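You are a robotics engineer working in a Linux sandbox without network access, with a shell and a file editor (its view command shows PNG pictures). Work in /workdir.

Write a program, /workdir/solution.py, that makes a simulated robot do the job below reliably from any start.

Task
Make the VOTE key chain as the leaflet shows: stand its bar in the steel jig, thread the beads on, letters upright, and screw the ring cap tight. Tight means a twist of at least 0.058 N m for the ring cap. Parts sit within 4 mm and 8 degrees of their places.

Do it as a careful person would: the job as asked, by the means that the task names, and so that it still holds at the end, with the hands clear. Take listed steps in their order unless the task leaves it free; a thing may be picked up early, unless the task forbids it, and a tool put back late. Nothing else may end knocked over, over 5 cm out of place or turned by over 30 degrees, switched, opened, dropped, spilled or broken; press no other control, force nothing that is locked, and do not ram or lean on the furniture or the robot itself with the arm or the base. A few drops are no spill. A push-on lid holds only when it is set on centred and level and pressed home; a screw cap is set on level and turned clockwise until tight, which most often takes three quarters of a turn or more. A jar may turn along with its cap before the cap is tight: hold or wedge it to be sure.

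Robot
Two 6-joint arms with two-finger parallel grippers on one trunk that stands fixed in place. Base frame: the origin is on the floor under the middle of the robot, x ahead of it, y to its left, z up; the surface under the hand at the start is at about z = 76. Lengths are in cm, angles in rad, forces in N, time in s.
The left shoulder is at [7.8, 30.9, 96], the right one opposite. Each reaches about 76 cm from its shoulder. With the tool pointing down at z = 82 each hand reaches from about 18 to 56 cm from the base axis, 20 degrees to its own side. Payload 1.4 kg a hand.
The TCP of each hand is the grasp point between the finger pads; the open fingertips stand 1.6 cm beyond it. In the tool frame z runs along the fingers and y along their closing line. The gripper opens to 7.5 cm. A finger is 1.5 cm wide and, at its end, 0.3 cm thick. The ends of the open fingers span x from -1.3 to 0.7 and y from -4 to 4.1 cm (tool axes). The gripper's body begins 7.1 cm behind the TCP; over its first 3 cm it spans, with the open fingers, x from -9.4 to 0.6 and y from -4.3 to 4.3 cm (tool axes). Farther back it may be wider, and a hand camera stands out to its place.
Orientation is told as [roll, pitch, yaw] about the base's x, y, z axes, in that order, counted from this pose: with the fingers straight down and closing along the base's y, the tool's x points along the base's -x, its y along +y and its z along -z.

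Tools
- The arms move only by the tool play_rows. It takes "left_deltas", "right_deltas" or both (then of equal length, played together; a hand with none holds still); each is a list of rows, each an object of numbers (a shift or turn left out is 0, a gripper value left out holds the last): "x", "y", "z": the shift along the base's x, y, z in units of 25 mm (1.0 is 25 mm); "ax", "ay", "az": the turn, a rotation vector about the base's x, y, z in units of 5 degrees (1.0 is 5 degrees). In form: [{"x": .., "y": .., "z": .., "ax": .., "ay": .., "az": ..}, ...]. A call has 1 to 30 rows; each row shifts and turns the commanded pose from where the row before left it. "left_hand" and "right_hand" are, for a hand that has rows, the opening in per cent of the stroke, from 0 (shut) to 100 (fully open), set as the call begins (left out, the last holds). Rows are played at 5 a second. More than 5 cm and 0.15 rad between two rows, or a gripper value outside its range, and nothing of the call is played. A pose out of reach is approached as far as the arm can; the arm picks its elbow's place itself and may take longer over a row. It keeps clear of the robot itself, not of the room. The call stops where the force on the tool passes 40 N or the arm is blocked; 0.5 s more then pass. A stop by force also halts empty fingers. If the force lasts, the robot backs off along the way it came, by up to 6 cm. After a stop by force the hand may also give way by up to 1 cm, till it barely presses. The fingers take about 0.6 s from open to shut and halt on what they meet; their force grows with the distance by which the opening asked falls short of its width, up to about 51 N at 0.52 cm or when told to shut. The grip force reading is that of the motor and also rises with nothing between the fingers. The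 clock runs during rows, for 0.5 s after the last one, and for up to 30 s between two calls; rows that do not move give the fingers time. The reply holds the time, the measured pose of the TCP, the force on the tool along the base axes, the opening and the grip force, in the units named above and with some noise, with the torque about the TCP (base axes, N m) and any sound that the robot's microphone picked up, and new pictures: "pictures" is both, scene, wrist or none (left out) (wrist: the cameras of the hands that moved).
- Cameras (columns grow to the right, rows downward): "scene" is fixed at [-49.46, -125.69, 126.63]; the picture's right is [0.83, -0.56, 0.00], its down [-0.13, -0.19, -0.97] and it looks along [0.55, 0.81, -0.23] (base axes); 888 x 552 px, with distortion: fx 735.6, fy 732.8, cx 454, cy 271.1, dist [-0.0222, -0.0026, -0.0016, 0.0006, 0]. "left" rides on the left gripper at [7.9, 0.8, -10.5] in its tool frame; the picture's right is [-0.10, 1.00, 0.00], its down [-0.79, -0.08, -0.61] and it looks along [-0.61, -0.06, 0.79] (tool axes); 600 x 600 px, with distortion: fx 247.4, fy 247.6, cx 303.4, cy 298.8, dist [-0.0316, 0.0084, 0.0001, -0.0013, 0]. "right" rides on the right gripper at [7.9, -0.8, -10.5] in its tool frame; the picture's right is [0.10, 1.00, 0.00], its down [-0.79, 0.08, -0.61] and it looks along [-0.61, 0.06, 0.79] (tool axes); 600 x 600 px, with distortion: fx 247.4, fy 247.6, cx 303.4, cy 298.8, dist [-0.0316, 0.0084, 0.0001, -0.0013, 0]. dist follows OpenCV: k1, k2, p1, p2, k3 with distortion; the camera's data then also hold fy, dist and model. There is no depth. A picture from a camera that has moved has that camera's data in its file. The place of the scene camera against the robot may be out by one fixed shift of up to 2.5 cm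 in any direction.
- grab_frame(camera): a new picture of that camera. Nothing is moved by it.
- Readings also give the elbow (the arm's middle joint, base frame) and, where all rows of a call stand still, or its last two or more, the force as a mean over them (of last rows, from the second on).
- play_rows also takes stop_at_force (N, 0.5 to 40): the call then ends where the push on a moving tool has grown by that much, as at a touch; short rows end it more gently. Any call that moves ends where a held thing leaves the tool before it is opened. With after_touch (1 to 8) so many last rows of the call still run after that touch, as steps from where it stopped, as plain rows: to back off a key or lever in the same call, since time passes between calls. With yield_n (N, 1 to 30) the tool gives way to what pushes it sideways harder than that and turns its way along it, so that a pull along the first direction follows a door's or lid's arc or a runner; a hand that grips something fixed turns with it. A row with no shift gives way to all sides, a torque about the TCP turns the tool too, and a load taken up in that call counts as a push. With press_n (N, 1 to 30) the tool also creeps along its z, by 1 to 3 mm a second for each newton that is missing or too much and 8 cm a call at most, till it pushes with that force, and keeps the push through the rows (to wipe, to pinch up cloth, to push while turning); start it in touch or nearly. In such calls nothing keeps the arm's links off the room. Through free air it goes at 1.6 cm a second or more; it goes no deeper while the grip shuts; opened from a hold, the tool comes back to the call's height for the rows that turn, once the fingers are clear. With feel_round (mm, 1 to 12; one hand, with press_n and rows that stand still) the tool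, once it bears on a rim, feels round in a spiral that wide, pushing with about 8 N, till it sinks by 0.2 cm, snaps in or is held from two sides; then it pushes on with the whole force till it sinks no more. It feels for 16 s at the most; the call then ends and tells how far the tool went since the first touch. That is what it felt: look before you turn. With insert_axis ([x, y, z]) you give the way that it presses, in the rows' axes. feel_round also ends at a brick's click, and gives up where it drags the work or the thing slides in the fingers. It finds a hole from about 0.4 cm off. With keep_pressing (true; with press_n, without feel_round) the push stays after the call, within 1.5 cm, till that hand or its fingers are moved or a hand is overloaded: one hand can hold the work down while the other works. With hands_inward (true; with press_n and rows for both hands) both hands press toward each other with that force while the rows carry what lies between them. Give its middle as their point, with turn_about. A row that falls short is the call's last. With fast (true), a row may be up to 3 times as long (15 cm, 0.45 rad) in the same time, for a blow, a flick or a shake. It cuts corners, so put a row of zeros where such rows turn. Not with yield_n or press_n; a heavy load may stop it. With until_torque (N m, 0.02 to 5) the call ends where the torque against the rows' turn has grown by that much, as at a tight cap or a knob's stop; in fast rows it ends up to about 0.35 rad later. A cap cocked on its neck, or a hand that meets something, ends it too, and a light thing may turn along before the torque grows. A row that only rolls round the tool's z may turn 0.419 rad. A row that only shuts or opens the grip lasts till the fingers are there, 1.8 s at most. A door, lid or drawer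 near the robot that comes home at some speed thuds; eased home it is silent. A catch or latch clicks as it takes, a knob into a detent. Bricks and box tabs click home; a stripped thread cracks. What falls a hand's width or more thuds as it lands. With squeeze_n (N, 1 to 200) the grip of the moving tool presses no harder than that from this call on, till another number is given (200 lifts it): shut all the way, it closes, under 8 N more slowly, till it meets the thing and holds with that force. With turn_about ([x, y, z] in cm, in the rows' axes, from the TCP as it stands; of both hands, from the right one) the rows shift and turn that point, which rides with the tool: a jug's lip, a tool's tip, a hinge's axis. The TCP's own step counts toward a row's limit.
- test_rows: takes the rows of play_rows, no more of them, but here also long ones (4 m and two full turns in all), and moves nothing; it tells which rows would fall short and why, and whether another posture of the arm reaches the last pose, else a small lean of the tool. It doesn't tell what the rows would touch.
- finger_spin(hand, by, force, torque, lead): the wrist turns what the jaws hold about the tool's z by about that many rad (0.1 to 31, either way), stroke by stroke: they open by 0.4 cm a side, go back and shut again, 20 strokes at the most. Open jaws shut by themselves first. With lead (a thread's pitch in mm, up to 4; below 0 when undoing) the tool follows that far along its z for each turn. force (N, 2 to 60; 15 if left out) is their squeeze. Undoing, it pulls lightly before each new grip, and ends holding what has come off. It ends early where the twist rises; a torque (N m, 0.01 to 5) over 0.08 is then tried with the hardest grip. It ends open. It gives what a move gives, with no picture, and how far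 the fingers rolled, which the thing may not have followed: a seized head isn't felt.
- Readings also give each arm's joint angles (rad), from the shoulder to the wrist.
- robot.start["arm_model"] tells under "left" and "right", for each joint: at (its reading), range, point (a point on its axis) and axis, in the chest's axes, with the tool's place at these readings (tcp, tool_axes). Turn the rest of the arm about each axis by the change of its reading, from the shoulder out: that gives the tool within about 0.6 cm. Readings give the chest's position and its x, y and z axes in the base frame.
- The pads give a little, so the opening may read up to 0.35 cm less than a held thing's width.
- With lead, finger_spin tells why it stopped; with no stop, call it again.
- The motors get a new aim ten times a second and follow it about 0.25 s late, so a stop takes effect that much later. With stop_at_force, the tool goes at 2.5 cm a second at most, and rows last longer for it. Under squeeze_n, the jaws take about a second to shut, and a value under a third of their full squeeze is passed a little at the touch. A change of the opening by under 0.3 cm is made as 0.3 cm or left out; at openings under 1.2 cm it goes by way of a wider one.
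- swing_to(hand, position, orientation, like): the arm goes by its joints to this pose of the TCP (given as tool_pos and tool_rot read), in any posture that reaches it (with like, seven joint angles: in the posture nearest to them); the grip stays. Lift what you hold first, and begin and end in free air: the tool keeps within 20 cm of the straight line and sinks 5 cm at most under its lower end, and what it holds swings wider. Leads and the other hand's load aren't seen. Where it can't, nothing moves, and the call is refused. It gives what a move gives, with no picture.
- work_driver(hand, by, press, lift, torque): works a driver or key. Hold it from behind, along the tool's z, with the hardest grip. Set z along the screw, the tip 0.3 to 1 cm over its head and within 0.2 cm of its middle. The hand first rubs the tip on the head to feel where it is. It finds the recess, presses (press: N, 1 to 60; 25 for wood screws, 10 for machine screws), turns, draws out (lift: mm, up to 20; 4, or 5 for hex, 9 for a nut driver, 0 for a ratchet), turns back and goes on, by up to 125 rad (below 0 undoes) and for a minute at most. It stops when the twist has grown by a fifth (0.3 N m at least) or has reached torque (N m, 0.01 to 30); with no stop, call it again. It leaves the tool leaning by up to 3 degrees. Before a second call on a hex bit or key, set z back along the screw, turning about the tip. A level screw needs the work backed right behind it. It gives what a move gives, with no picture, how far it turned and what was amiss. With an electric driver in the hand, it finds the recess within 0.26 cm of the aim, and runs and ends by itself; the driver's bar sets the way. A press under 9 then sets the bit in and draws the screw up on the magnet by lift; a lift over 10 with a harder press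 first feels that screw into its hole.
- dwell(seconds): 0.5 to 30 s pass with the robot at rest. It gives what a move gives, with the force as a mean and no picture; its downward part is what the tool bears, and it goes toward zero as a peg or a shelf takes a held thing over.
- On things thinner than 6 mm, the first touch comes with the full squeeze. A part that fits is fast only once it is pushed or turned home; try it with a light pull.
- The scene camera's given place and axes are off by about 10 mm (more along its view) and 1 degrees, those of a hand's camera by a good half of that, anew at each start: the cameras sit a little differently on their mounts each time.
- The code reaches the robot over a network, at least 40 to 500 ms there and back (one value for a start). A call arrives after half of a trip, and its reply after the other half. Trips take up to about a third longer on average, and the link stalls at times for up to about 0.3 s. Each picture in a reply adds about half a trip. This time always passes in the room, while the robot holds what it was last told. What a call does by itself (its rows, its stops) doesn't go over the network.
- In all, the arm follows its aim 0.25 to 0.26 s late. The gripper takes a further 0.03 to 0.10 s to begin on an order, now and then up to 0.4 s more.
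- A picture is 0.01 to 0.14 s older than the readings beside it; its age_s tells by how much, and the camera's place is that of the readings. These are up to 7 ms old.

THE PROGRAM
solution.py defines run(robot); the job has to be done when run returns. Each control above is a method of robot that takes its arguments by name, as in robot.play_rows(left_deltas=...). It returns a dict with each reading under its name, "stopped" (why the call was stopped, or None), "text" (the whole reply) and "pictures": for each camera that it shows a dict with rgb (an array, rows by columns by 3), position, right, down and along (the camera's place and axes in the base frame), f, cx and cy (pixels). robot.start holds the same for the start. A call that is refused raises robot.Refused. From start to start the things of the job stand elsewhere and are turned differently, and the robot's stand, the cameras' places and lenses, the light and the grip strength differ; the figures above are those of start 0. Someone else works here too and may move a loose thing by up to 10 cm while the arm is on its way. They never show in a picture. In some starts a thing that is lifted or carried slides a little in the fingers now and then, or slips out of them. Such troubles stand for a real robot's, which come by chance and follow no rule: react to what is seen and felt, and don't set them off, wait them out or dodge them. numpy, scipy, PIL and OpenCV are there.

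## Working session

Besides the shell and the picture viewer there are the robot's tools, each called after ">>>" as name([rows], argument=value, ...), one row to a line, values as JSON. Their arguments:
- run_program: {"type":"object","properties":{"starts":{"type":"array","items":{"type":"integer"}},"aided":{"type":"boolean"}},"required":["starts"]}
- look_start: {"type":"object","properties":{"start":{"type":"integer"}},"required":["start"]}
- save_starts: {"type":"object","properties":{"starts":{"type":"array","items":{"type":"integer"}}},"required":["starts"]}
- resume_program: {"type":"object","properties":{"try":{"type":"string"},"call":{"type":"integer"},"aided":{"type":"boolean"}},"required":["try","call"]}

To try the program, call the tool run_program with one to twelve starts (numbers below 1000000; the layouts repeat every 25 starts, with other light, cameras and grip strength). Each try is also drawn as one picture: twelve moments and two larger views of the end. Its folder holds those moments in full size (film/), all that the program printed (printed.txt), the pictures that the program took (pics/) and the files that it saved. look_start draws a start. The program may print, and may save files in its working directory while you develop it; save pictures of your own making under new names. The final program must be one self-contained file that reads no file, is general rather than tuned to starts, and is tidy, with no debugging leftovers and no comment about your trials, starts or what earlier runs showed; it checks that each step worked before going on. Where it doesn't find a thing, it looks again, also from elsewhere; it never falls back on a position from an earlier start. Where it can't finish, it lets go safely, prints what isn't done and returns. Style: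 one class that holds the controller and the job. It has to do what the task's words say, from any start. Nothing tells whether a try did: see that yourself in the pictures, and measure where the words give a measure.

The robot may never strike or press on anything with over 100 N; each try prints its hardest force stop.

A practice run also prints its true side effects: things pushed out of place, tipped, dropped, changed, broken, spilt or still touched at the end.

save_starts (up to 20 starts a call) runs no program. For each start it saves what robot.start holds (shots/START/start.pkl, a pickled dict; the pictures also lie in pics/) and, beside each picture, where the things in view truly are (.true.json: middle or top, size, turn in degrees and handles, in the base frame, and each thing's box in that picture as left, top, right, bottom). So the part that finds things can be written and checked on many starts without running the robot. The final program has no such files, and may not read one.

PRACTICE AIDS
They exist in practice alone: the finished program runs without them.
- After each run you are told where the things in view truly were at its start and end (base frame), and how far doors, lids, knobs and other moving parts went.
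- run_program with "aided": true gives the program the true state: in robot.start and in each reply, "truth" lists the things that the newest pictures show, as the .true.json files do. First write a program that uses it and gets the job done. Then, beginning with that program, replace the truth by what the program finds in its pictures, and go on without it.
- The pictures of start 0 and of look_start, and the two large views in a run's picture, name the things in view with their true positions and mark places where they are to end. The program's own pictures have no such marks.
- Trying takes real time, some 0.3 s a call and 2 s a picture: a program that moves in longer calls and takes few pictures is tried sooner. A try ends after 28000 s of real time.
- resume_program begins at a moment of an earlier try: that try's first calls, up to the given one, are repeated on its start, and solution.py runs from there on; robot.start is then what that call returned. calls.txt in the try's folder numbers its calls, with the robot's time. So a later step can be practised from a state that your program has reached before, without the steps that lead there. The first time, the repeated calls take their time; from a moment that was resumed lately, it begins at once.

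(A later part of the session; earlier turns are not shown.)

```bash
cd /workdir; cat dev/p4.py dev/p5.py
```

```text
# ---------------------------------------------------------------- the controller and the job

class KeyChainJob:
    def __init__(self, robot):
        self.robot = robot
        self.reply = robot.start
        self.mount = {hand: inv(reading_pose(robot.start, hand)) @ camera_pose(robot.start["pictures"][hand])
                      for hand in HANDS}
        self.lens = {hand: lens_of(robot.start["pictures"][hand]) for hand in HANDS}
        self.size = robot.start["pictures"]["right"]["rgb"].shape[:2]
        self.errors = {hand: np.zeros(len(ARM_ERROR)) for hand in HANDS}
        self.level = np.eye(4)
        self.command = {hand: reading_pose(robot.start, hand) for hand in HANDS}
        self.lead = {hand: np.zeros(3) for hand in HANDS}
        self.bias = {hand: np.zeros(3) for hand in HANDS}
        self.high, self.views, self.pairs = [], [], []
        self.board = self.edge = self.leaflet = self.bare = None
        self.parts = {}
        self.load = dict.fromkeys(HANDS)
        self.mounted, self.placed = [], 0
        self.turned, self.tight = 0.0, False
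        self.attempt, self.setbacks = (None, None), collections.Counter()
        self.random = np.random.default_rng(0)

    # ------------------------------------------------------------ where the hands are

    def eye(self, hand):
        return nudged(self.mount[hand], self.errors[hand][6:])

    def joints(self, hand):
        return joints_for(reading_pose(self.reply, hand), hand)

    def tool_at(self, hand, q):
        """The true pose of the fingers where the joints read q."""
        return shifted(self.level @ arm_chain(q + joint_error(q, hand, self.errors[hand]), hand)[1], self.bias[hand])

    def tool(self, hand):
        return self.tool_at(hand, self.joints(hand))

    def joints_to_read(self, hand, T):
        """What the joints read with the fingers truly at T, or None out of reach."""
        q = joints_for(inv(self.level) @ shifted(T, -self.bias[hand]), hand)
        return None if q is None else q - joint_error(q, hand, self.errors[hand])

    def slack(self, hand, T):
        """How far the nearest joint is from its end with the fingers at T; negative out of reach."""
        q = self.joints_to_read(hand, T)
        return -1.0 if q is None else min(((q - JOINT_LOW) * LOW_WEIGHT).min(), (JOINT_HIGH - q).min())

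    def width(self, hand):
        return self.reply[hand + "_width"]

    # ------------------------------------------------------------ moving

    def play(self, paths, widths=None, **options):
        """Commands a list of poses, as they are read, for each hand; tells why it stopped, if it did."""
        count = max(map(len, paths.values()))
        rows = {}
        for hand, path in paths.items():
            poses = [self.command[hand]] + path + path[-1:] * (count - len(path))
            steps = [between(a, b) / np.repeat([rad(5), 2.5], 3) for a, b in zip(poses, poses[1:])]
            rows[hand] = [dict(zip(("ax", "ay", "az", "x", "y", "z"), map(float, step))) for step in steps]
            self.command[hand] = path[-1]
        for hand, width in (widths or {}).items():
            options[hand + "_hand"] = float(np.clip(100 * width / STROKE, 0, 100))
        for first in range(0, count, 30):
            deltas = {hand + "_deltas": rows[hand][first:first + 30] for hand in rows}
            self.reply = self.robot.play_rows(**deltas, **options)
            if self.reply["stopped"]:
                break
        for hand in paths:
            reading = reading_pose(self.reply, hand)
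            if self.reply["stopped"] or norm(between(reading, self.command[hand])[3:]) > 2.0:
                self.command[hand], self.lead[hand] = reading, np.zeros(3)
        return self.reply["stopped"]

    def move(self, paths, widths=None, **options):
        """Plays paths along which nothing should be met."""
        if why := self.play(paths, widths, **options):
            raise RuntimeError("a move was cut short: %s" % why)

    def grip(self, hand, width, **options):
        self.move({hand: [self.command[hand]]}, {hand: width}, **options)

    def joint_path(self, hand, stops, step=3.5):
        """Poses, as they are read, along straight lines in the joints from here through these joint angles."""
        path, q = [], joints_for(self.command[hand], hand)
        q = self.joints(hand) if q is None else q
        for goal in stops:
            fine = [arm_chain(a, hand)[1] for a in np.linspace(q, goal, 13)]
            longest = max(max(norm(d[3:]) / step, norm(d[:3]) / 0.135) for d in map(between, fine, fine[1:]))
            path += [arm_chain(a, hand)[1] for a in np.linspace(q, goal, int(12 * longest) + 2)[1:]] + fine[-1:]
            q = goal
        self.lead[hand], self.bias[hand] = np.zeros(3), np.zeros(3)
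        return path

    def line_path(self, hand, stops, step):
        """Poses, as they are read, that take the fingers straight through these true poses."""
        path = [self.command[hand]]
        for T in stops:
            if self.slack(hand, T) < -0.02:
                raise RuntimeError("the way leads out of the arm's reach")
            start = path[-1]
            way = between(start, shifted(arm_chain(self.joints_to_read(hand, T), hand)[1], self.lead[hand]))
            count = int(max(norm(way[3:]) / step, norm(way[:3]) / 0.1)) + 1
            path += [nudged(start, way * k / count) for k in range(1, count + 1)]
        return path[1:]

    def slide(self, hand, *stops, step=0.5, **options):
        self.move({hand: self.line_path(hand, stops, step)}, **options)

    def lower(self, hand, T, rise=0.6, step=0.3):
        """After a move down, brings the fingers down onto T with the lead that the joints' friction then needs."""
        trail = self.command[hand][:3, 3] - reading_pose(self.reply, hand)[:3, 3]
        self.lead[hand] = np.clip(0.3 * self.lead[hand] + 0.7 * trail, -0.4, 0.4)
        self.slide(hand, shifted(T, rise * UP), T, step=step)

    def obstacles(self, without=()):
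        """Boxes that cover the bench and what stands on it."""
        boxes = [box(self.edge, (39.7, 0.0, -2.5), (80.0, 300.0, 5.0)), box(self.board, -BOARD[2] / 2 * UP, BOARD),
                 box(self.board, BLOCK_AT + BLOCK[2] / 2 * UP, BLOCK),
                 box(self.leaflet, (4.85, 0.0, 15.5), (10.0, LEAFLET[0] + 1.5, 32.0)),
                 box(self.edge, (apply(inv(self.edge), self.leaflet[:3, 3])[0] + 20.0, 0.0, 15.0), (20.0, 300.0, 30.0))]
        boxes += [box(self.board, peg + 0.2 * UP, (0.35, 0.35, 0.5)) for peg in PEGS]
        for name, T in self.parts.items():
            if name not in without and not self.is_held(name):
                boxes += [box(T, *solid) for solid in SOLIDS[kind_of(name)]]
        return boxes

    def is_held(self, name):
        return any(load is not None and load.name == name for load in self.load.values())

    def balls(self, hand, T, width):
        """The centres and radii of balls that cover a hand at T, its forearm and its load."""
        centres, radii = hand_balls(hand, T, width)
        if (load := self.load[hand]) is None:
            return centres, radii
        corners = apply(T @ load.T, corners_of(load.name))
        return np.vstack([centres, corners]), np.r_[radii, np.zeros(len(corners))]

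    def other_balls(self, hand):
        return thinned(*self.balls(OTHER[hand], self.tool(OTHER[hand]), self.width(OTHER[hand])))

    def room(self, hand, T, width, boxes, other=None):
        """The least gap that the hand at T leaves to these boxes and to the balls of the other hand."""
        centres, radii = self.balls(hand, T, width)
        gap = clearance(centres, radii, boxes, 3.0)
        if other is not None:
            centres, radii = thinned(centres, radii)
            gap = min(gap, (distance.cdist(centres, other[0]) - radii[:, None] - other[1]).min() - 2.0)
        return gap

    def withdraw(self, hand, length=4.0):
        """Draws a hand off what it is near, in the direction that leaves it the most room."""
        T, boxes, other = self.tool(hand), self.obstacles(), self.other_balls(hand)
        back, inward = -T[:3, 2], unit((shoulder(hand) - T[:3, 3]) * [1, 1, 0])

        def merit(way):
            stops = [shifted(T, share * length * way) for share in (0.1, 0.2, 0.35, 0.6, 1.0)]
            gaps = [min(self.room(hand, stop, self.width(hand), boxes, other), 2.0) for stop in stops]
            return gaps[-1] + sum(gap + 20 * min(gap, 0.1) for gap in gaps) - 50 * (self.slack(hand, stops[-1]) < 0.02)

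        ways = unit(np.array([UP, back, back + UP, back * [1, 1, 0.01], inward + UP, inward]))
        self.slide(hand, shifted(T, length * max(ways, key=lambda way: merit(way) + 0.2 * way[2])))

    def route(self, hand, goal, width):
        """Joint angles through which the hand gets to goal with room around it and its load, or None."""
        boxes, other, start = self.obstacles(), self.other_balls(hand), self.tool(hand)
        ends = [(T[:3, 3], self.room(hand, T, width, boxes, other)) for T in (start, goal)]
        if ends[1][1] < 0:
            return None

        def is_free(q):
            T = self.tool_at(hand, q)
            wanted = min([1.5] + [gap - 0.2 + 0.15 * norm(T[:3, 3] - end) for end, gap in ends])
            return self.room(hand, T, width, boxes, other) >= wanted

        def leg_is_free(a, b):
            return all(map(is_free, np.linspace(a, b, int(np.abs(b - a) @ LEVERS / 1.5) + 2)[1:-1]))

        vias = [pose(aim(-0.3 * SIDE[hand], 0.4), [x, 20.0 * SIDE[hand], 98.0]) for x in (30.0, 40.0)]
        for T in (start, goal):
            high = max(97 - T[2, 3], 2)
            vias += [shifted(T, by) for by in ([0, 0, 4], [0, 0, 10], [-3, 0, 8], [-6, 0, high], [-12, 0, 6], -6 * T[:3, 2])]
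        stops = [self.joints(hand), self.joints_to_read(hand, goal)]
        vias = [self.joints_to_read(hand, T) for T in vias if self.slack(hand, T) > 0.02]
        for _ in range(3):
            stops += filter(is_free, vias)
            # A leg counts by its length, and for more where a load that slipped would miss the table.
            places = apply(inv(self.edge), [self.tool_at(hand, q)[:3, 3] for q in stops])
            overhang = np.maximum(3.0 - places[:, 0], 0.0) * (self.load[hand] is not None)
            costs = distance.cdist(stops, stops, w=LEVERS ** 2) + 1.0 + 2 * (overhang + overhang[:, None])
            if way := cheapest_way(costs, lambda a, b: leg_is_free(stops[a], stops[b])):
                return [stops[k] for k in way]
            shares = self.random.choice([0.0, 0.0, 0.3, 0.7, 1.0, 1.0], (50, 1))
            vias = stops[0] + shares * (stops[1] - stops[0]) + 0.3 * self.random.standard_normal((50, 6))
            vias = np.clip(vias, JOINT_LOW + 0.1 / LOW_WEIGHT, JOINT_HIGH - 0.1)
        return None

    def try_travel(self, hand, goal, width=None):
        """Takes a hand to goal through free air, sending the other hand aside if need be; False with no free way."""
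        if self.slack(hand, goal) < 0:
            return False
        span = max(self.width(hand), width or 0.0)
        if self.room(hand, goal, span, [], self.other_balls(hand)) < 1.0 or (way := self.route(hand, goal, span)) is None:
            self.park(OTHER[hand])
            if width is not None and width < span:
                self.grip(hand, span := width)
            way = self.route(hand, goal, span)
        if way is not None:
            self.move({hand: self.joint_path(hand, way)}, None if width is None else {hand: width})
        return way is not None

    def travel(self, hand, goal, width=None):
        if not self.try_travel(hand, goal, width):
            raise RuntimeError("no free way for the %s hand" % hand)

    def park(self, hand):
        goal = pose(aim(0.0, 0.35), [30.0, 42.0 * SIDE[hand], 97.0])
        if norm(self.tool(hand)[:3, 3] - goal[:3, 3]) > 2:
            way = self.route(hand, goal, self.width(hand))
            if way is not None:
                self.move({hand: self.joint_path(hand, way)})

    # ------------------------------------------------------------ looking

    def snap(self, hand):
        """A picture from a hand's camera, placed by the arm's readings."""
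        picture = self.robot.grab_frame(camera=hand)["pictures"][hand]
        q = joints_for(camera_pose(picture) @ inv(self.mount[hand]), hand)
        view = Record(hand=hand, rgb=picture["rgb"], lens=self.lens[hand], q=q, mount=self.mount[hand],
                      T=self.tool_at(hand, q) @ self.eye(hand))
        view.clear = hand_mask(view.lens, self.eye(hand), self.width(hand), self.size)
        view.clear &= hand_mask(view.lens, inv(self.tool(OTHER[hand])) @ view.T, self.width(OTHER[hand]), self.size)
        return view

    def viewpoint(self, hand, target, reach, dislike, other=None):
        """The cost and the pose from which a hand's camera best sees target, given a dislike of each line of sight."""
        eye, width, here = self.eye(hand), self.width(hand), self.tool(hand)
        mask = cv2.erode(hand_mask(self.lens[hand], eye, width, self.size), np.ones((51, 51), np.uint8))
        boxes, options = self.obstacles() + [box(self.edge, (40.0, 0.0, 2.5), (80.0, 300.0, 5.0))], []
        for yaw, pitch, below in itertools.product(heading(target - shoulder(hand)) + rad(np.arange(-90, 91, 15)),
                                                   rad([-10, 5, 20, 35, 48, 60]), rad([0, 12, 24, 36])):
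            R = aim(yaw, pitch)
            sight = eye[:3, :3] @ [0.0, -np.sin(below), np.cos(below)]
            if sample(mask, project(Record(lens=self.lens[hand], T=eye), eye[:3, 3] + sight)) < 1:
                continue
            sight = R @ sight
            for far in (1.0, 1.25, 1.6, 2.1):
                T = pose(R, target - reach * far * sight - R @ eye[:3, 3])
                way = 0.1 * norm(T[:3, :3] - here[:3, :3]) + norm(T[:3, 3] - here[:3, 3]) / 100
                options.append((far + dislike(sight) + way, T))
        for cost, T in sorted(options, key=lambda option: option[0]):
            if self.slack(hand, T) > 0.06 and self.room(hand, T, width, boxes, other) > 1.5:
                return cost, T
        return np.inf, None

    def inspect(self, target, count, hands=HANDS, reach=13.0, slope=rad(60), apart=0.7):
        """New views of a place from different sides."""
        def dislike(sight):
            novelty = min([angle_between(sight, target - view.T[:3, 3]) for view in views] + [apart])
            return 0.8 * abs(dip(sight) - slope) - 2 * novelty

        views = []
        for _ in range(count):
            options = [(*self.viewpoint(hand, target, reach, dislike), hand) for hand in hands]
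            for _, T, hand in sorted(options, key=lambda option: option[0] + 2 * (self.load[option[2]] is not None)):
                if T is not None and self.try_travel(hand, T):
                    views.append(self.snap(hand))
                    break
        return views

    # ------------------------------------------------------------ getting to know the bench

    def take_in(self, views, spreads):
        """Adds views to those of the bench, learns the arms' errors from them all and finds the board."""
        for view in views:
            view.features = find_features(view)
            self.pairs += [(len(self.views), k, *shared) for k, known in enumerate(self.views)
                           if (shared := match_features(view, known))]
            self.views.append(view)
        self.shift_views(inv(self.level))
        adjust(self.views, self.pairs, self.errors, spreads)
        board = find_board(self.high)
        if board is None:
            raise RuntimeError("the board is not to be seen")
        board = fit(board_model, views_of(self.views, board[:3, 3], 16, 4.0), board, blurs=(0.15, 0.1))[0]
        self.board = pose(rz(heading(board[:3, 0])), [*board[:2, 3], TABLE + BOARD[2]])
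        self.level = self.board @ inv(board)
        self.shift_views(self.level)

    def shift_views(self, T):
        for view in self.views:
            view.T = T @ view.T

    def tiles(self, centre=None, radius=np.inf):
        """The middles of square tiles that cover the bench round the board, or their part round centre."""
        board, front = (apply(inv(self.edge), T[:3, 3]) for T in (self.board, self.leaflet))
        xs, ys = np.arange(TILE / 2, front[0] + 9, TILE), board[1] + np.arange(-36, 27, TILE)
        tiles = apply(self.edge, list(itertools.product(xs, ys, [0.8])))
        leaflet = self.obstacles()[3:4]
        return [tile for tile in tiles if clearance(tile[None], 0.0, leaflet) > -1.5
                and (centre is None or np.hypot(*(tile - centre)[:2]) < radius)]

    def scan(self):
        """Pictures of the bench from high up, with both wrists turned many ways."""
        views = []
        for right, left in SCAN:
            goals = {hand: pose(aim(rad(yaw), rad(pitch)), [x, y, z])
                     for hand, (x, y, z, yaw, pitch) in zip(HANDS, (right, left))}
            if self.leaflet is None:
                paths = {hand: self.joint_path(hand, [self.joints_to_read(hand, goals[hand])]) for hand in HANDS}
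                self.move(paths, dict.fromkeys(HANDS, STROKE))
                views += [self.snap(hand) for hand in HANDS]
            else:
                views += [self.snap(hand) for hand in HANDS if self.try_travel(hand, goals[hand])]
        return views

    def map_bench(self):
        """Finds the table's edge, the leaflet, the jig and the bar, which the hands have to keep clear of."""
        self.edge, self.bare = find_table(self.high)
        leaflet = find_leaflet(self.high, triangulate(self.views, self.pairs), self.board)
        if leaflet is None:
            raise RuntimeError("the leaflet is not to be seen")
        self.leaflet, known = leaflet, self.parts.get("jig")
        near = known is not None and len(self.views) > len(self.high)
        jig, score = find_jig(self.views, self.tiles(known[:3, 3], TILE) if near else self.tiles(), not self.placed)
        if score < 0.3:
            raise RuntimeError("the jig is not to be seen")
        if known is not None and jig[:3, 0] @ known[:3, 0] < 0:
            jig = jig @ pose(rz(np.pi))
        stack = ORDER[:self.placed]
        self.parts = {name: jig @ inv(known) @ T if name in stack else T
                      for name, T in self.parts.items() if name in stack or self.is_held(name)}
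        self.parts["jig"] = jig
        self.identify(["bar"], self.views, [apply(self.board, BLOCK_AT + 1.5 * UP)], 0.3)

    def close_views(self):
        """Pictures of the board and the jig from nearby."""
        jig, views = self.parts["jig"][:3, 3], []
        along = sorted((apply(self.board, (x, y, 0.0)) for x, y in ((-9, -4), (-5, 3), (0, -4), (5, 3), (11, -2))),
                       key=lambda place: place[1])
        for place in along[::-1]:
            views += self.inspect(place, 2, ("left",), reach=15.0, slope=rad(50))
        self.park("left")
        for place in along[2::-1] + [jig]:
            views += self.inspect(place, 2, ("right",), reach=15.0, slope=rad(50))
        return views + self.inspect(jig + 9 * UP, 3, ("right",), reach=15.0, slope=rad(20), apart=1.0)

    def survey(self):
        """Looks the whole bench over; the same pictures calibrate the arms."""
        self.high, self.views, self.pairs = self.scan(), [], []
        self.take_in(self.high, (20, 12, 8, 5, 3, 2, 1.5, 1, 0.7, 0.5, 0.5, 0.5))
        self.map_bench()
        self.take_in(self.close_views(), (6, 4, 3, 2, 1.5, 1, 0.7, 0.5, 0.5))
        self.map_bench()
        if self.placed > len(self.mounted) and not self.check_seated(ORDER[self.placed - 1], []):
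            self.placed -= 1
            del self.parts[ORDER[self.placed]]
        if not self.look_for(ORDER, [self.high, self.views], self.views):
            board, views = apply(inv(self.edge), self.board[:3, 3]), []
            for side in (22, 14, 6, -2, -10, -20, -30):
                views += self.inspect(apply(self.edge, board + (0.0, side, 0.0)), 3, reach=19.0)
            self.look_for(ORDER, [views], views)

    # ------------------------------------------------------------ finding the parts

    def identify(self, names, views, places, least):
        """Enters those of the named parts that the views show at these places; gives the places left in doubt."""
        doubtful = []
        for place in places:
            missing = [name for name in names if name not in self.parts]
            seen = views_of(views, place, 6)
            taken = self.obstacles()[3:5] + self.obstacles()[5 + len(PEGS):]
            if not missing or len(seen) < 2 or clearance(place[None], 0.0, taken) < 0.35:
                continue
            kinds = kinds_for(colour_at(seen, place))
            wanted = {name.split()[-1]: name for name in missing[::-1]}
            if not any(kind in wanted for kind in kinds):
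                continue
            best = (-1.0, None, None)
            for kind in kinds:
                if best[0] < 0.5 and (kind in wanted or kind in LETTERS):
                    T, score = search(kind, seen, place)
                    best = max(best, (score - 0.06 * (kind == "round"), kind, T), key=lambda found: found[0])
            score, kind, T = best
            if kind in wanted and score >= least:
                self.parts[wanted[kind]] = squared_up(kind, T)
            elif score >= 0.27:
                doubtful.append((-score, tuple(place)))
        return [np.array(place) for _, place in sorted(doubtful)]

    def look_for(self, names, sweeps, views):
        """Searches the bench for the named parts, with a closer look at places in doubt; True if all were found."""
        doubtful, tried = [], np.zeros((1, 3))
        areas = [(self.tiles(), (0.0, BOARD[2]), 20), (self.tiles(self.parts["jig"][:3, 3], 1.3 * TILE), (JIG[2],), 3)]
        for batch in sweeps:
            if any(name not in self.parts for name in names):
                places = [T[:3, 3] for tiles, heights, count in areas
                          for T in sweep(lump_model, batch, tiles, [np.eye(3)], heights, 0.2, 1.0)[:count]]
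                places = [place for place in places if norm(tried - place, axis=1).min() > 0.5]
                tried = np.vstack([tried] + places)
                doubtful += self.identify(names, views, places, 0.42)
        for place in doubtful[:5]:
            if any(name not in self.parts for name in names):
                self.identify(names, self.inspect(place, 3), [place], 0.36)
        return all(name in self.parts for name in names)

    def find_again(self, name):
        """Looks at a part that was put down, since it may have settled another way."""
        place = apply(self.parts[name], SOLIDS[kind_of(name)][0][0])
        views = self.inspect(place, 3)
        del self.parts[name]
        self.identify([name], views, [place], 0.36)

    def confirm(self, name, hand):
        """Sets a hand's pose right against a resting part, which its camera has to show about where it was."""
        model = functools.partial(bar_model, BLOCK[2]) if name == "bar" else model_of(name)
        shift = misplacement(self.snap(hand), Record(model=model, T=self.parts[name], point=np.zeros(3)), 0.5)
        if shift is None:
            raise RuntimeError("the %s is no longer where it was" % name)
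        self.bias[hand] = self.bias[hand] + shift
```

```bash
cd /workdir; cat dev/p6.py dev/p7.py
```

```text
    # ------------------------------------------------------------ planning

    def effort(self, hand, T, opening, boxes, rise):
        """How awkward it is for a hand to come down onto T from that far over it; None where it can't."""
        slack = self.slack(hand, T)
        if slack < 0.04 or (slack := min(slack, self.slack(hand, shifted(T, rise * UP)))) < 0.04:
            return None
        centres, radii = hand_balls(hand, T, opening)
        if (floor := clearance(centres, radii, boxes[:2])) < -0.1 or (gap := clearance(centres, radii, boxes[2:], 2.0)) < -0.1:
            return None
        low = clearance(centres + 0.5 * UP, radii, boxes[:2])
        grazing = 40 * (max(0.02 - floor, 0.0) + max(0.1 - gap, 0.0))
        pitch = np.arctan2(-T[2, 0], -T[2, 2])
        posture = min(1.5 * (pitch - 0.4) ** 2, 2.0) + 4 * T[2, 1] ** 2
        return 0.08 / slack + 0.25 / max(gap, 0.1) + 0.3 / max(low, 0.1) + grazing + posture

    def outlook(self, hand, T):
        """How badly both cameras could watch a small part meet the bar's tip, with the hand that holds it at T."""
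        sight = -T[:3, :3] @ self.eye(hand)[:3, 3]
        away = abs(wrap(-SIDE[hand] * heading(sight) - rad(65)))
        return 4 * np.clip(away - rad(40), 0.0, 1.0) if dip(sight) < rad(44) else np.inf

    def holds_at(self, name, T, keys, boxes, rise, plain=True, known=None, watched=False):
        """For each of these pairs of hand and kind of hold, the cost and the grasp that take or leave a part at T best."""
        found, known = {}, {} if known is None else known
        for option in grasps_for(kind_of(name)):
            up = T[2, :3] @ option.T[:3, :3]
            if up[2] > 0.2 or abs(up[1]) > 0.6 or (plain and option.cost):
                continue
            for key in keys.intersection(itertools.product(HANDS, [option.key])):
                tool = T @ option.T
                extra = option.cost + 4.0 * self.setbacks[name, key] + (self.outlook(key[0], tool) if watched else 0.0)
                if found.get(key, (1e3,))[0] < extra + 2.0:
                    continue
                mark = (key[0], option.opening, (tool[:3].round(2) + 0.0).tobytes())
                if mark not in known:
                    known[mark] = self.effort(key[0], tool, option.opening, boxes, rise)
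                if known[mark] is not None and known[mark] + extra < found.get(key, (np.inf,))[0]:
                    found[key] = (known[mark] + extra, option)
        return found

    def spots(self, name):
        """Free places to put a part down: handy for the right hand, for the left, for both, and near the part."""
        reach = norm(corners_of(name), axis=1).max() if name in ("bar", "cap") else 0.0
        places = [np.r_[x, y, TABLE] for x, y, room in self.bare if room >= 2.5 + 0.4 * reach]
        places += [apply(self.board, (x, 0.0, 0.0)) for x in (-6.0, -3.0, 0.2, 3.4, 6.6, 9.8) if reach < 6]
        boxes = self.obstacles([name])
        boxes = boxes[2:5] + boxes[5 + len(PEGS):]
        gaps = np.array([min(clearance(place[None] + UP, 0.0, boxes), 7.0) for place in places])
        places, gaps = np.array(places)[gaps > 2.6 + 0.4 * reach], gaps[gaps > 2.6 + 0.4 * reach]
        far = {hand: np.abs(norm(places[:, :2] - shoulder(hand)[:2], axis=1) - 35) for hand in HANDS}
        near = norm(places - self.parts[name][:3, 3], axis=1)
        costs = (far["right"] + 0.1 * near, far["left"] + 0.3 * near, np.maximum(*far.values()), far["right"] + near)
        return [places[k] for k in {int(np.argmin(cost - 1.5 * gaps + 4 * self.whim(name, len(gaps)))) for cost in costs}]

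    def whim(self, name, count=None):
        """A random cost that makes the choices differ after troubles with a part."""
        return self.random.uniform(0.0, 1.5 * min(self.setbacks[name], 3), count)

    def plan(self, name, goals, top, keys):
        """The next move that brings a part down from the height top to a goal (pose, cost) in one of these holds.

        It names a hand, its grasp, where to take the part and whether that is the goal or a rest on the way.
        """
        boxes, onward, known = self.obstacles([name]), {}, {}
        for T, extra in goals:
            holds = self.holds_at(name, T, keys, boxes, top - T[2, 3], watched=top > TABLE + BAR_LENGTH)
            for key, (cost, option) in holds.items():
                if (cost := cost + extra + self.whim(name)) < onward.get(key, (np.inf,))[0]:
                    onward[key] = (cost, T, option, True)
        first = {(hand, load.grasp.key): (0.0, load.grasp) for hand, load in self.load.items() if load is not None}
        first = first or self.holds_at(name, self.parts[name], holds_of(name), boxes, hover_for(name), False)

        def best(holds):
            return min([(cost + onward[key][0], key) for key, (cost, _) in holds.items() if key in onward],
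                       default=(np.inf, None))

        for useful, enough in ((set(first) | set(onward), 7.5), (holds_of(name), 18.0)):
            if best(first)[0] < enough:
                break
            rests = [shifted(T, spot) for spot in self.spots(name) for T in rests_for(kind_of(name))]
            rests = [(T, self.holds_at(name, T, useful, boxes, hover_for(name), True, known)) for T in rests]
            for T, holds in rests * 3:
                rest_cost = best(holds)[0] + 3.0
                for key, (cost, option) in holds.items():
                    if cost + rest_cost < onward.get(key, (np.inf,))[0]:
                        onward[key] = (cost + rest_cost, T, option, False)
        key = best(first)[1]
        if key is None:
            raise RuntimeError("no way to take the %s" % name)
        (_, T, there, final), here = onward[key], first[key][1]
        return Record(key=key, grasp=here, to=pose(T[:3, :3] @ there.T[:3, :3] @ here.T[:3, :3].T, T[:3, 3]), final=final)

    # ------------------------------------------------------------ taking and leaving parts

    def holds(self, hand):
        """Whether the fingers stand as wide as their load is."""
        width = self.load[hand].grasp.width
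        return max(width - 0.45, 0.4 * width) < self.width(hand) < width + 0.3

    def held_pose(self, hand):
        return self.tool(hand) @ self.load[hand].T

    def carrying(self, hand, T):
        """The tool's pose that has the held part at T."""
        return T @ inv(self.load[hand].T)

    def see_load(self, hand):
        """Corrects the held part's place in the hand, where it may have slid, by a new view; gives that view."""
        load, held, view = self.load[hand], self.held_pose(hand), self.snap(hand)
        right, down, _ = sight_axes(view, apply(held, load.grasp.point))
        T, score = track(model_of(load.name), view, held, np.array([0.25 * right, 0.8 * down]))
        if not self.holds(hand) or score < 0.2:
            raise RuntimeError("the %s isn't in the fingers as it should be" % load.name)
        load.T, self.parts[load.name] = inv(self.tool(hand)) @ T, T
        return view

    def take_hold(self, name, hand, option):
        """Comes down onto a part under the eye of the hand's camera and shuts the fingers on it."""
        goal = self.parts[name] @ option.T
        self.slide(hand, shifted(goal, 2.0 * UP), step=0.7)
        self.confirm(name, hand)
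        self.lower(hand, goal, 1.6, 0.4)
        self.confirm(name, hand)
        if norm(between(self.tool(hand), goal)[3:]) > 0.15:
            self.lower(hand, goal)
        self.grip(hand, 0.0, squeeze_n=SQUEEZE)
        T = pose(option.T[:3, :3].T, (inv(self.tool(hand)) @ self.parts[name])[:3, 3])
        self.load[hand] = Record(name=name, grasp=option, seat=None, T=shifted(T, [0.0, -apply(T, option.point)[1], 0.0]))
        if not self.holds(hand):
            self.let_go(hand)
            raise RuntimeError("the fingers missed the %s" % name)

    def pick(self, name, hand, option):
        self.travel(hand, shifted(self.parts[name] @ option.T, hover_for(name) * UP), option.opening)
        self.confirm(name, hand)
        self.slide(hand, shifted(self.parts[name] @ option.T, (hover_for(name) - 0.5) * UP))
        self.take_hold(name, hand, option)
        self.slide(hand, shifted(self.tool(hand), 3.0 * UP))
        self.see_load(hand)

    def let_go(self, hand, T=None):
        """Opens the fingers, leaving their load at T or where it is, and draws them off."""
        load = self.load[hand]
        self.parts[load.name], self.load[hand] = self.held_pose(hand) if T is None else T, None
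        self.grip(hand, max(load.grasp.width, self.width(hand)) + min(load.grasp.opening - load.grasp.width, 0.9))
        self.withdraw(hand)

    def put_down(self, hand, T):
        self.travel(hand, shifted(self.carrying(hand, T), 3.0 * UP))
        self.slide(hand, shifted(self.carrying(hand, T), 1.5 * UP))
        self.see_load(hand)
        self.lower(hand, self.carrying(hand, T), 1.2)
        self.let_go(hand, T)

    def set_aside(self, hand):
        name = self.load[hand].name
        goals = [(shifted(T, spot), 0.0) for spot in self.spots(name) for T in rests_for(kind_of(name))]
        self.put_down(hand, self.plan(name, goals, TABLE + 5.0, holds_of(name)).to)

    def fetch(self, name, goals, top, hands=HANDS[:1]):
        """Gets a part into a hand, held so that it can come down onto one of the goals; tells the hand and the goal."""
        for _ in range(6):
            if name not in self.parts:
                raise RuntimeError("the %s is not to be found" % name)
            self.attempt = (name, None)
            step = self.plan(name, goals, top, holds_of(name, hands, ("holes", "wire")))
            hand, self.attempt = step.key[0], (name, step.key)
            if self.load[hand] is None:
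                self.pick(name, hand, step.grasp)
            if step.final:
                return hand, step.to
            self.put_down(hand, step.to)
            self.find_again(name)
        raise RuntimeError("the %s could not be turned the right way" % name)

    # ------------------------------------------------------------ working at the jig

    def post_observer(self, hand, target, working):
        """Stands the other hand where it sees target slantwise from beyond this one's fingers, clear of these poses."""
        def dislike(sight):
            return 2.5 * abs(abs(wrap(heading(sight) - own)) - rad(128)) + 0.8 * abs(dip(sight) - rad(20))

        own = heading(target - (working[0] @ self.eye(hand))[:3, 3])
        balls = [thinned(*self.balls(hand, T, 3.0)) for T in working]
        T = self.viewpoint(OTHER[hand], target, 15.0, dislike, tuple(map(np.concatenate, zip(*balls))))[1]
        way = None if T is None else self.route(OTHER[hand], T, self.width(OTHER[hand]))
        if way is None:
            self.park(OTHER[hand])
        else:
            self.move({OTHER[hand]: self.joint_path(OTHER[hand], way)})
        return way is not None

    def sight_load(self, hand, mark, watched):
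        """Finds out where the held part truly is against a mark: by the hand's own camera, then by the other."""
        own, load = self.see_load(hand), self.load[hand]
        shift = misplacement(masked(own, apply(self.held_pose(hand), corners_of(load.name))), mark, 0.6)
        if shift is None:
            raise RuntimeError("the jig is no longer where it was")
        self.bias[hand] = self.bias[hand] + shift
        if not watched:
            return
        side, tool, held = self.snap(OTHER[hand]), self.tool(hand), self.held_pose(hand)
        if (shift := misplacement(masked(side, apply(held, corners_of(load.name))), mark, 0.9)) is not None:
            side.T = shifted(side.T, shift)
            _, down, away = sight_axes(own, apply(held, load.grasp.point))
            swing = {"bar": 0.15, "round": 0.0}.get(kind_of(load.name), 0.35) * tool[:3, 1]
            T, score = track(model_of(load.name), side, held, np.array([0.8 * away, 0.15 * down]), swing, load.grasp.point)
            if score > 0.3:
                load.T = inv(tool) @ T

    def feed(self, hand, mouth, end, mark, push, least, within):
        """Lines the held part up over mouth, its pose where it meets its mate, and gets it in by least or more."""
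        name, over = self.load[hand].name, shifted(mouth, APPROACH * UP)
        self.travel(hand, self.carrying(hand, over))
        self.load[hand].seat = end if name == "bar" else pose(end[:3, :3], apply(self.parts["bar"], seat_height(name) * UP))
        sight = apply(mark.T, mark.point) - (self.carrying(hand, mouth) @ self.eye(hand))[:3, 3]
        gap = np.clip(0.45 + 0.9 * np.tan(dip(sight)), 0.7, 0.7 if name == "bar" else 1.3)
        working = [self.carrying(hand, T) for T in (mouth, over, end)]
        watched = self.post_observer(hand, apply(mark.T, mark.point) + UP, working)
        # The hand's own camera can't tell near from far, so later tries aim a little short and a little beyond.
        for beyond in (0.0, 0.0, -2.2, 2.2):
            aside = beyond * within * unit(sight * [1, 1, 0])
            standing = shifted(mouth, aside + gap * UP)
            self.slide(hand, self.carrying(hand, over), self.carrying(hand, standing), step=0.4)
            for _ in range(4):
                self.sight_load(hand, mark, watched)
                off = between(self.held_pose(hand), standing)
                if norm(off[3:5]) < within and abs(off[5]) < 0.35 and norm(off[:3]) < rad(2):
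                    break
                self.lower(hand, self.carrying(hand, standing))
            self.lower(hand, self.carrying(hand, shifted(mouth, aside - push * UP)), push + gap - 0.1, 0.2)
            if self.held_pose(hand)[2, 3] < mouth[2, 3] - least:
                self.placed = len(self.mounted) + 1
                return watched
        self.slide(hand, self.carrying(hand, over))
        raise RuntimeError("the %s won't go into place" % name)

    def leave(self, hand, watched):
        """Lets the held part go into its seat and checks that it is there."""
        name = self.load[hand].name
        self.let_go(hand, self.load[hand].seat)
        if not self.check_seated(name, [self.snap(eye) for eye in [hand] + [OTHER[hand]] * watched]):
            raise RuntimeError("the %s is not to be seen in its place" % name)

    def check_seated(self, name, views):
        """Counts a part as mounted if these views, or else new ones, show it in its seat, and notes its turn there."""
        seat = self.parts[name]
        model = functools.partial(bar_model, SOCKET_DEPTH) if name == "bar" else model_of(name)
        turns = {"cube": np.arange(-30, 46, 15), "cap": np.arange(-75, 91, 15)}.get(kind_of(name), [0])
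        for _ in range(2):
            if len(views) > 1:
                options = best_of(model, views, seat[:3, 3], [seat[:3, :3] @ rz(rad(turn)) for turn in turns],
                                  grid_of(0.15, 0.15), 0.12, 2, reach=14.0 if name == "bar" else 5.0)
                T, score = best_fit(model, views, options, sway=(0.01, 0.01, 0.12, 0.12, 0.12, 0.15), trust=0.03)
                if score > 0.25 and norm(T[:3, 3] - seat[:3, 3]) < 0.5:
                    if len(turns) > 1:
                        self.parts[name] = seat @ pose(rz(heading((inv(seat) @ T)[:3, 0])))
                    self.mounted.append(name)
                    return True
            views = self.inspect(seat[:3, 3] + 2.0 * UP * (name == "bar"), 3, reach=14.0, slope=rad(30), apart=1.0)
        return False

    def bar_tip(self):
        """The bar's tip as a mark to line parts up with."""
        bar, near = self.parts["bar"], [name for name in self.mounted[1:] if seat_height(name) > BAR_LENGTH - 5.0]
        beads = [(model_of(name), inv(bar) @ self.parts[name]) for name in near]
        covered = max([BAR_LENGTH - 5.0] + [seat_height(name) + half_height(name) for name in near])
        return Record(model=functools.partial(stack_model, beads, covered), T=bar, point=BAR_LENGTH * UP)

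    # ------------------------------------------------------------ the steps of the job

    def stand_bar(self):
        jig = self.parts["jig"]
        goals = [(jig @ pose(rz(yaw), -SOCKET_DEPTH * UP), 0.0) for yaw in YAWS[::6]]
        hand, end = self.fetch("bar", goals, jig[2, 3] + APPROACH)
        socket = Record(model=jig_model, T=jig, point=np.zeros(3))
        watched = self.feed(hand, shifted(end, SOCKET_DEPTH * UP), end, socket, SOCKET_DEPTH, SOCKET_DEPTH - 0.5, 0.07)
        self.leave(hand, watched)

    def thread(self, name):
        """Leads a bead down the bar, letter upright and square with the jig, as far as the hand has room."""
        bar, lowest, mouth = self.parts["bar"], seat_height(name) + 0.25, BAR_LENGTH + half_height(name)
        sides = CUBE_SIDES[:1] if name in ("V", "T", "E") else CUBE_SIDES[:2]
        turns = [rz(yaw) @ side for side in sides for yaw in (YAWS[::6] if name in LETTERS else YAWS)]
        drops = [drop for drop in (0.0, 1.5, 3.0) if drop == 0 or lowest + drop < mouth - 4.0]
        goals = [(bar @ pose(R, (lowest + drop) * UP), drop * (1.0 if name in LETTERS else 0.6)) for R in turns for drop in drops]
        hand, end = self.fetch(name, goals, bar[2, 3] + mouth + APPROACH)
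        watched = self.feed(hand, pose(end[:3, :3], apply(bar, mouth * UP)), end, self.bar_tip(), 1.1, 0.6, 0.12)
        self.play({hand: self.line_path(hand, [self.carrying(hand, end)], 0.4)}, stop_at_force=20.0)
        self.leave(hand, watched)

    def square_up(self, name):
        """Turns the topmost cube square with the jig, if it has come down askew."""
        T, boxes = self.parts[name], self.obstacles([name])
        skew = wrap(heading(T[:3, 0]) - heading(self.parts["bar"][:3, 0]), np.pi / 2)
        if abs(skew) < rad(4.5):
            return
        square = pose(rz(-skew) @ T[:3, :3], T[:3, 3])
        holds = self.holds_at(name, T, holds_of(name, ["right"]), boxes, HOVER)
        for _, option in sorted(holds.values(), key=lambda hold: hold[0]):
            if self.effort("right", square @ option.T, option.opening, boxes, HOVER) is not None:
                self.travel("right", shifted(T @ option.T, HOVER * UP), option.opening)
                self.take_hold(name, "right", option)
                self.mounted.pop()
                self.load["right"].seat = square
                self.slide("right", self.carrying("right", pose(square[:3, :3], self.parts[name][:3, 3] + 0.1 * UP)))
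                return self.leave("right", False)

    def set_cap(self):
        """Sets the cap on the bar's tip, where it rests by itself."""
        bar = self.parts["bar"]
        goals = [(bar @ pose(rz(yaw), (BAR_LENGTH - 0.35) * UP), 0.0) for yaw in YAWS]
        hand, end = self.fetch("cap", goals, bar[2, 3] + BAR_LENGTH + APPROACH, HANDS)
        mouth = pose(end[:3, :3], apply(bar, BAR_LENGTH * UP))
        self.leave(hand, self.feed(hand, mouth, end, self.bar_tip(), CAP_MOUTH + 0.15, 0.25, 0.09))

    def longest_stroke(self):
        """The grasp on the ring from which the right hand turns the cap best, and by how many degrees."""
        cap, boxes, found = self.parts["cap"], self.obstacles(["cap"]), []
        for option in grasps_for("cap"):
            if "ring" in option.key[0] and (cost := self.effort("right", cap @ option.T, option.opening, boxes, 3.5)):
                def reaches(turn):
                    T = cap @ pose(rz(-rad(turn))) @ option.T
                    return (min(self.slack("right", T), self.slack("right", shifted(T, 2.5 * UP))) > 0.03
                            and self.room("right", T, option.opening, boxes) > 0.8)

                arc = max(itertools.takewhile(reaches, range(0, 181, 10)), default=0)
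                found.append((arc - 5 * cost - 25 * (option.key[0] == "ring edges"), arc, option))
        _, arc, option = max(found, key=lambda stroke: stroke[0] if stroke[1] >= 20 else -np.inf, default=(0, 0, None))
        if arc < 20:
            raise RuntimeError("the cap can't be turned where the jig stands")
        return option, arc

    def twist(self, cap, start, end):
        """Turns the held cap clockwise from start to end degrees beyond that pose; tells where the torque stopped it."""
        stops = [self.carrying("right", cap @ pose(rz(-rad(turn)), -0.2 * UP)) for turn in np.arange(start + 5, end + 1, 5)]
        why = self.play({"right": self.line_path("right", stops, 0.5)}, until_torque=TWIST)
        if why and "torque" not in why:
            raise RuntimeError("a turn was cut short: %s" % why)
        return np.degrees(wrap(-heading((inv(cap) @ self.held_pose("right"))[:3, 0]) - np.pi / 2)) + 90 if why else None

    def screw_cap(self):
        """Screws the cap down stroke by stroke, until it twice refuses to turn on."""
        self.park("left")
        for _ in range(40):
            option, arc = self.longest_stroke()
            cap = self.parts["cap"]
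            self.attempt = ("cap", ("right", option.key))
            self.travel("right", shifted(cap @ option.T, 3.5 * UP), option.opening)
            self.take_hold("cap", "right", option)
            self.load["right"].T, self.load["right"].seat = inv(option.T), cap
            stop = self.twist(cap, 0, arc)
            if stop is not None and stop < arc - 20:
                again = self.twist(cap, stop, arc)
                self.tight = again is not None and again < stop + 15
                stop = again
            turn = rad(arc if stop is None else stop)
            self.turned += turn
            depth = min(PITCH * self.turned / (2 * np.pi), THREAD)
            self.let_go("right", pose(cap[:3, :3] @ rz(-turn), apply(self.parts["bar"], (seat_height("cap") - depth) * UP)))
            if self.tight:
                return
        raise RuntimeError("the cap doesn't get tight")

    # ------------------------------------------------------------ the whole job

    def work(self):
        self.survey()
        for hand, load in self.load.items():
            if load is not None and self.setbacks[load.name] % 2 == 0:
                self.set_aside(hand)
                self.find_again(load.name)
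        for name in ORDER[len(self.mounted):]:
            if name == "bar":
                self.stand_bar()
            elif name == "cap":
                self.set_cap()
            else:
                self.thread(name)
            if name in LETTERS:
                self.square_up(name)
        self.screw_cap()

    def recover(self):
        """After a trouble, lets go of what is on the jig or lost, and gets both hands into free air."""
        self.setbacks.update([self.attempt, self.attempt[0]])
        self.attempt, self.mounted = (None, None), self.mounted[:len(ORDER) - 1]
        for hand, load in self.load.items():
            if load is None:
                continue
            if load.seat is not None and (load.name in ORDER[:self.placed] or not self.holds(hand)):
                self.placed = ORDER.index(load.name) + 1
                self.let_go(hand, pose(self.held_pose(hand)[:3, :3], load.seat[:3, 3]))
            elif not self.holds(hand):
                self.load[hand] = None
                del self.parts[load.name]
            else:
                load.seat = None
        for hand in HANDS * (self.leaflet is not None):
            if self.room(hand, self.tool(hand), self.width(hand), self.obstacles()) < 1.5:
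                self.withdraw(hand)

    def stand_clear(self):
        for hand in HANDS * (self.leaflet is not None):
            if self.load[hand] is not None:
                self.set_aside(hand)
            self.park(hand)

    def tried(self, step):
        """Whether a step ran to its end."""
        try:
            step()
        except (RuntimeError, self.robot.Refused) as trouble:
            print("Trouble: %s." % trouble)
            return False
        return True

    def run(self):
        for _ in range(8):
            if self.tried(self.work):
                break
            self.tried(self.recover)
        self.tried(self.stand_clear)
        left = ["put on the " + name for name in ORDER[len(self.mounted):]] + ["tighten the cap"] * (not self.tight)
        print("Not done: %s." % ", ".join(left) if left else "The key chain is made and its cap is tight.")


def run(robot):
    KeyChainJob(robot).run()
```

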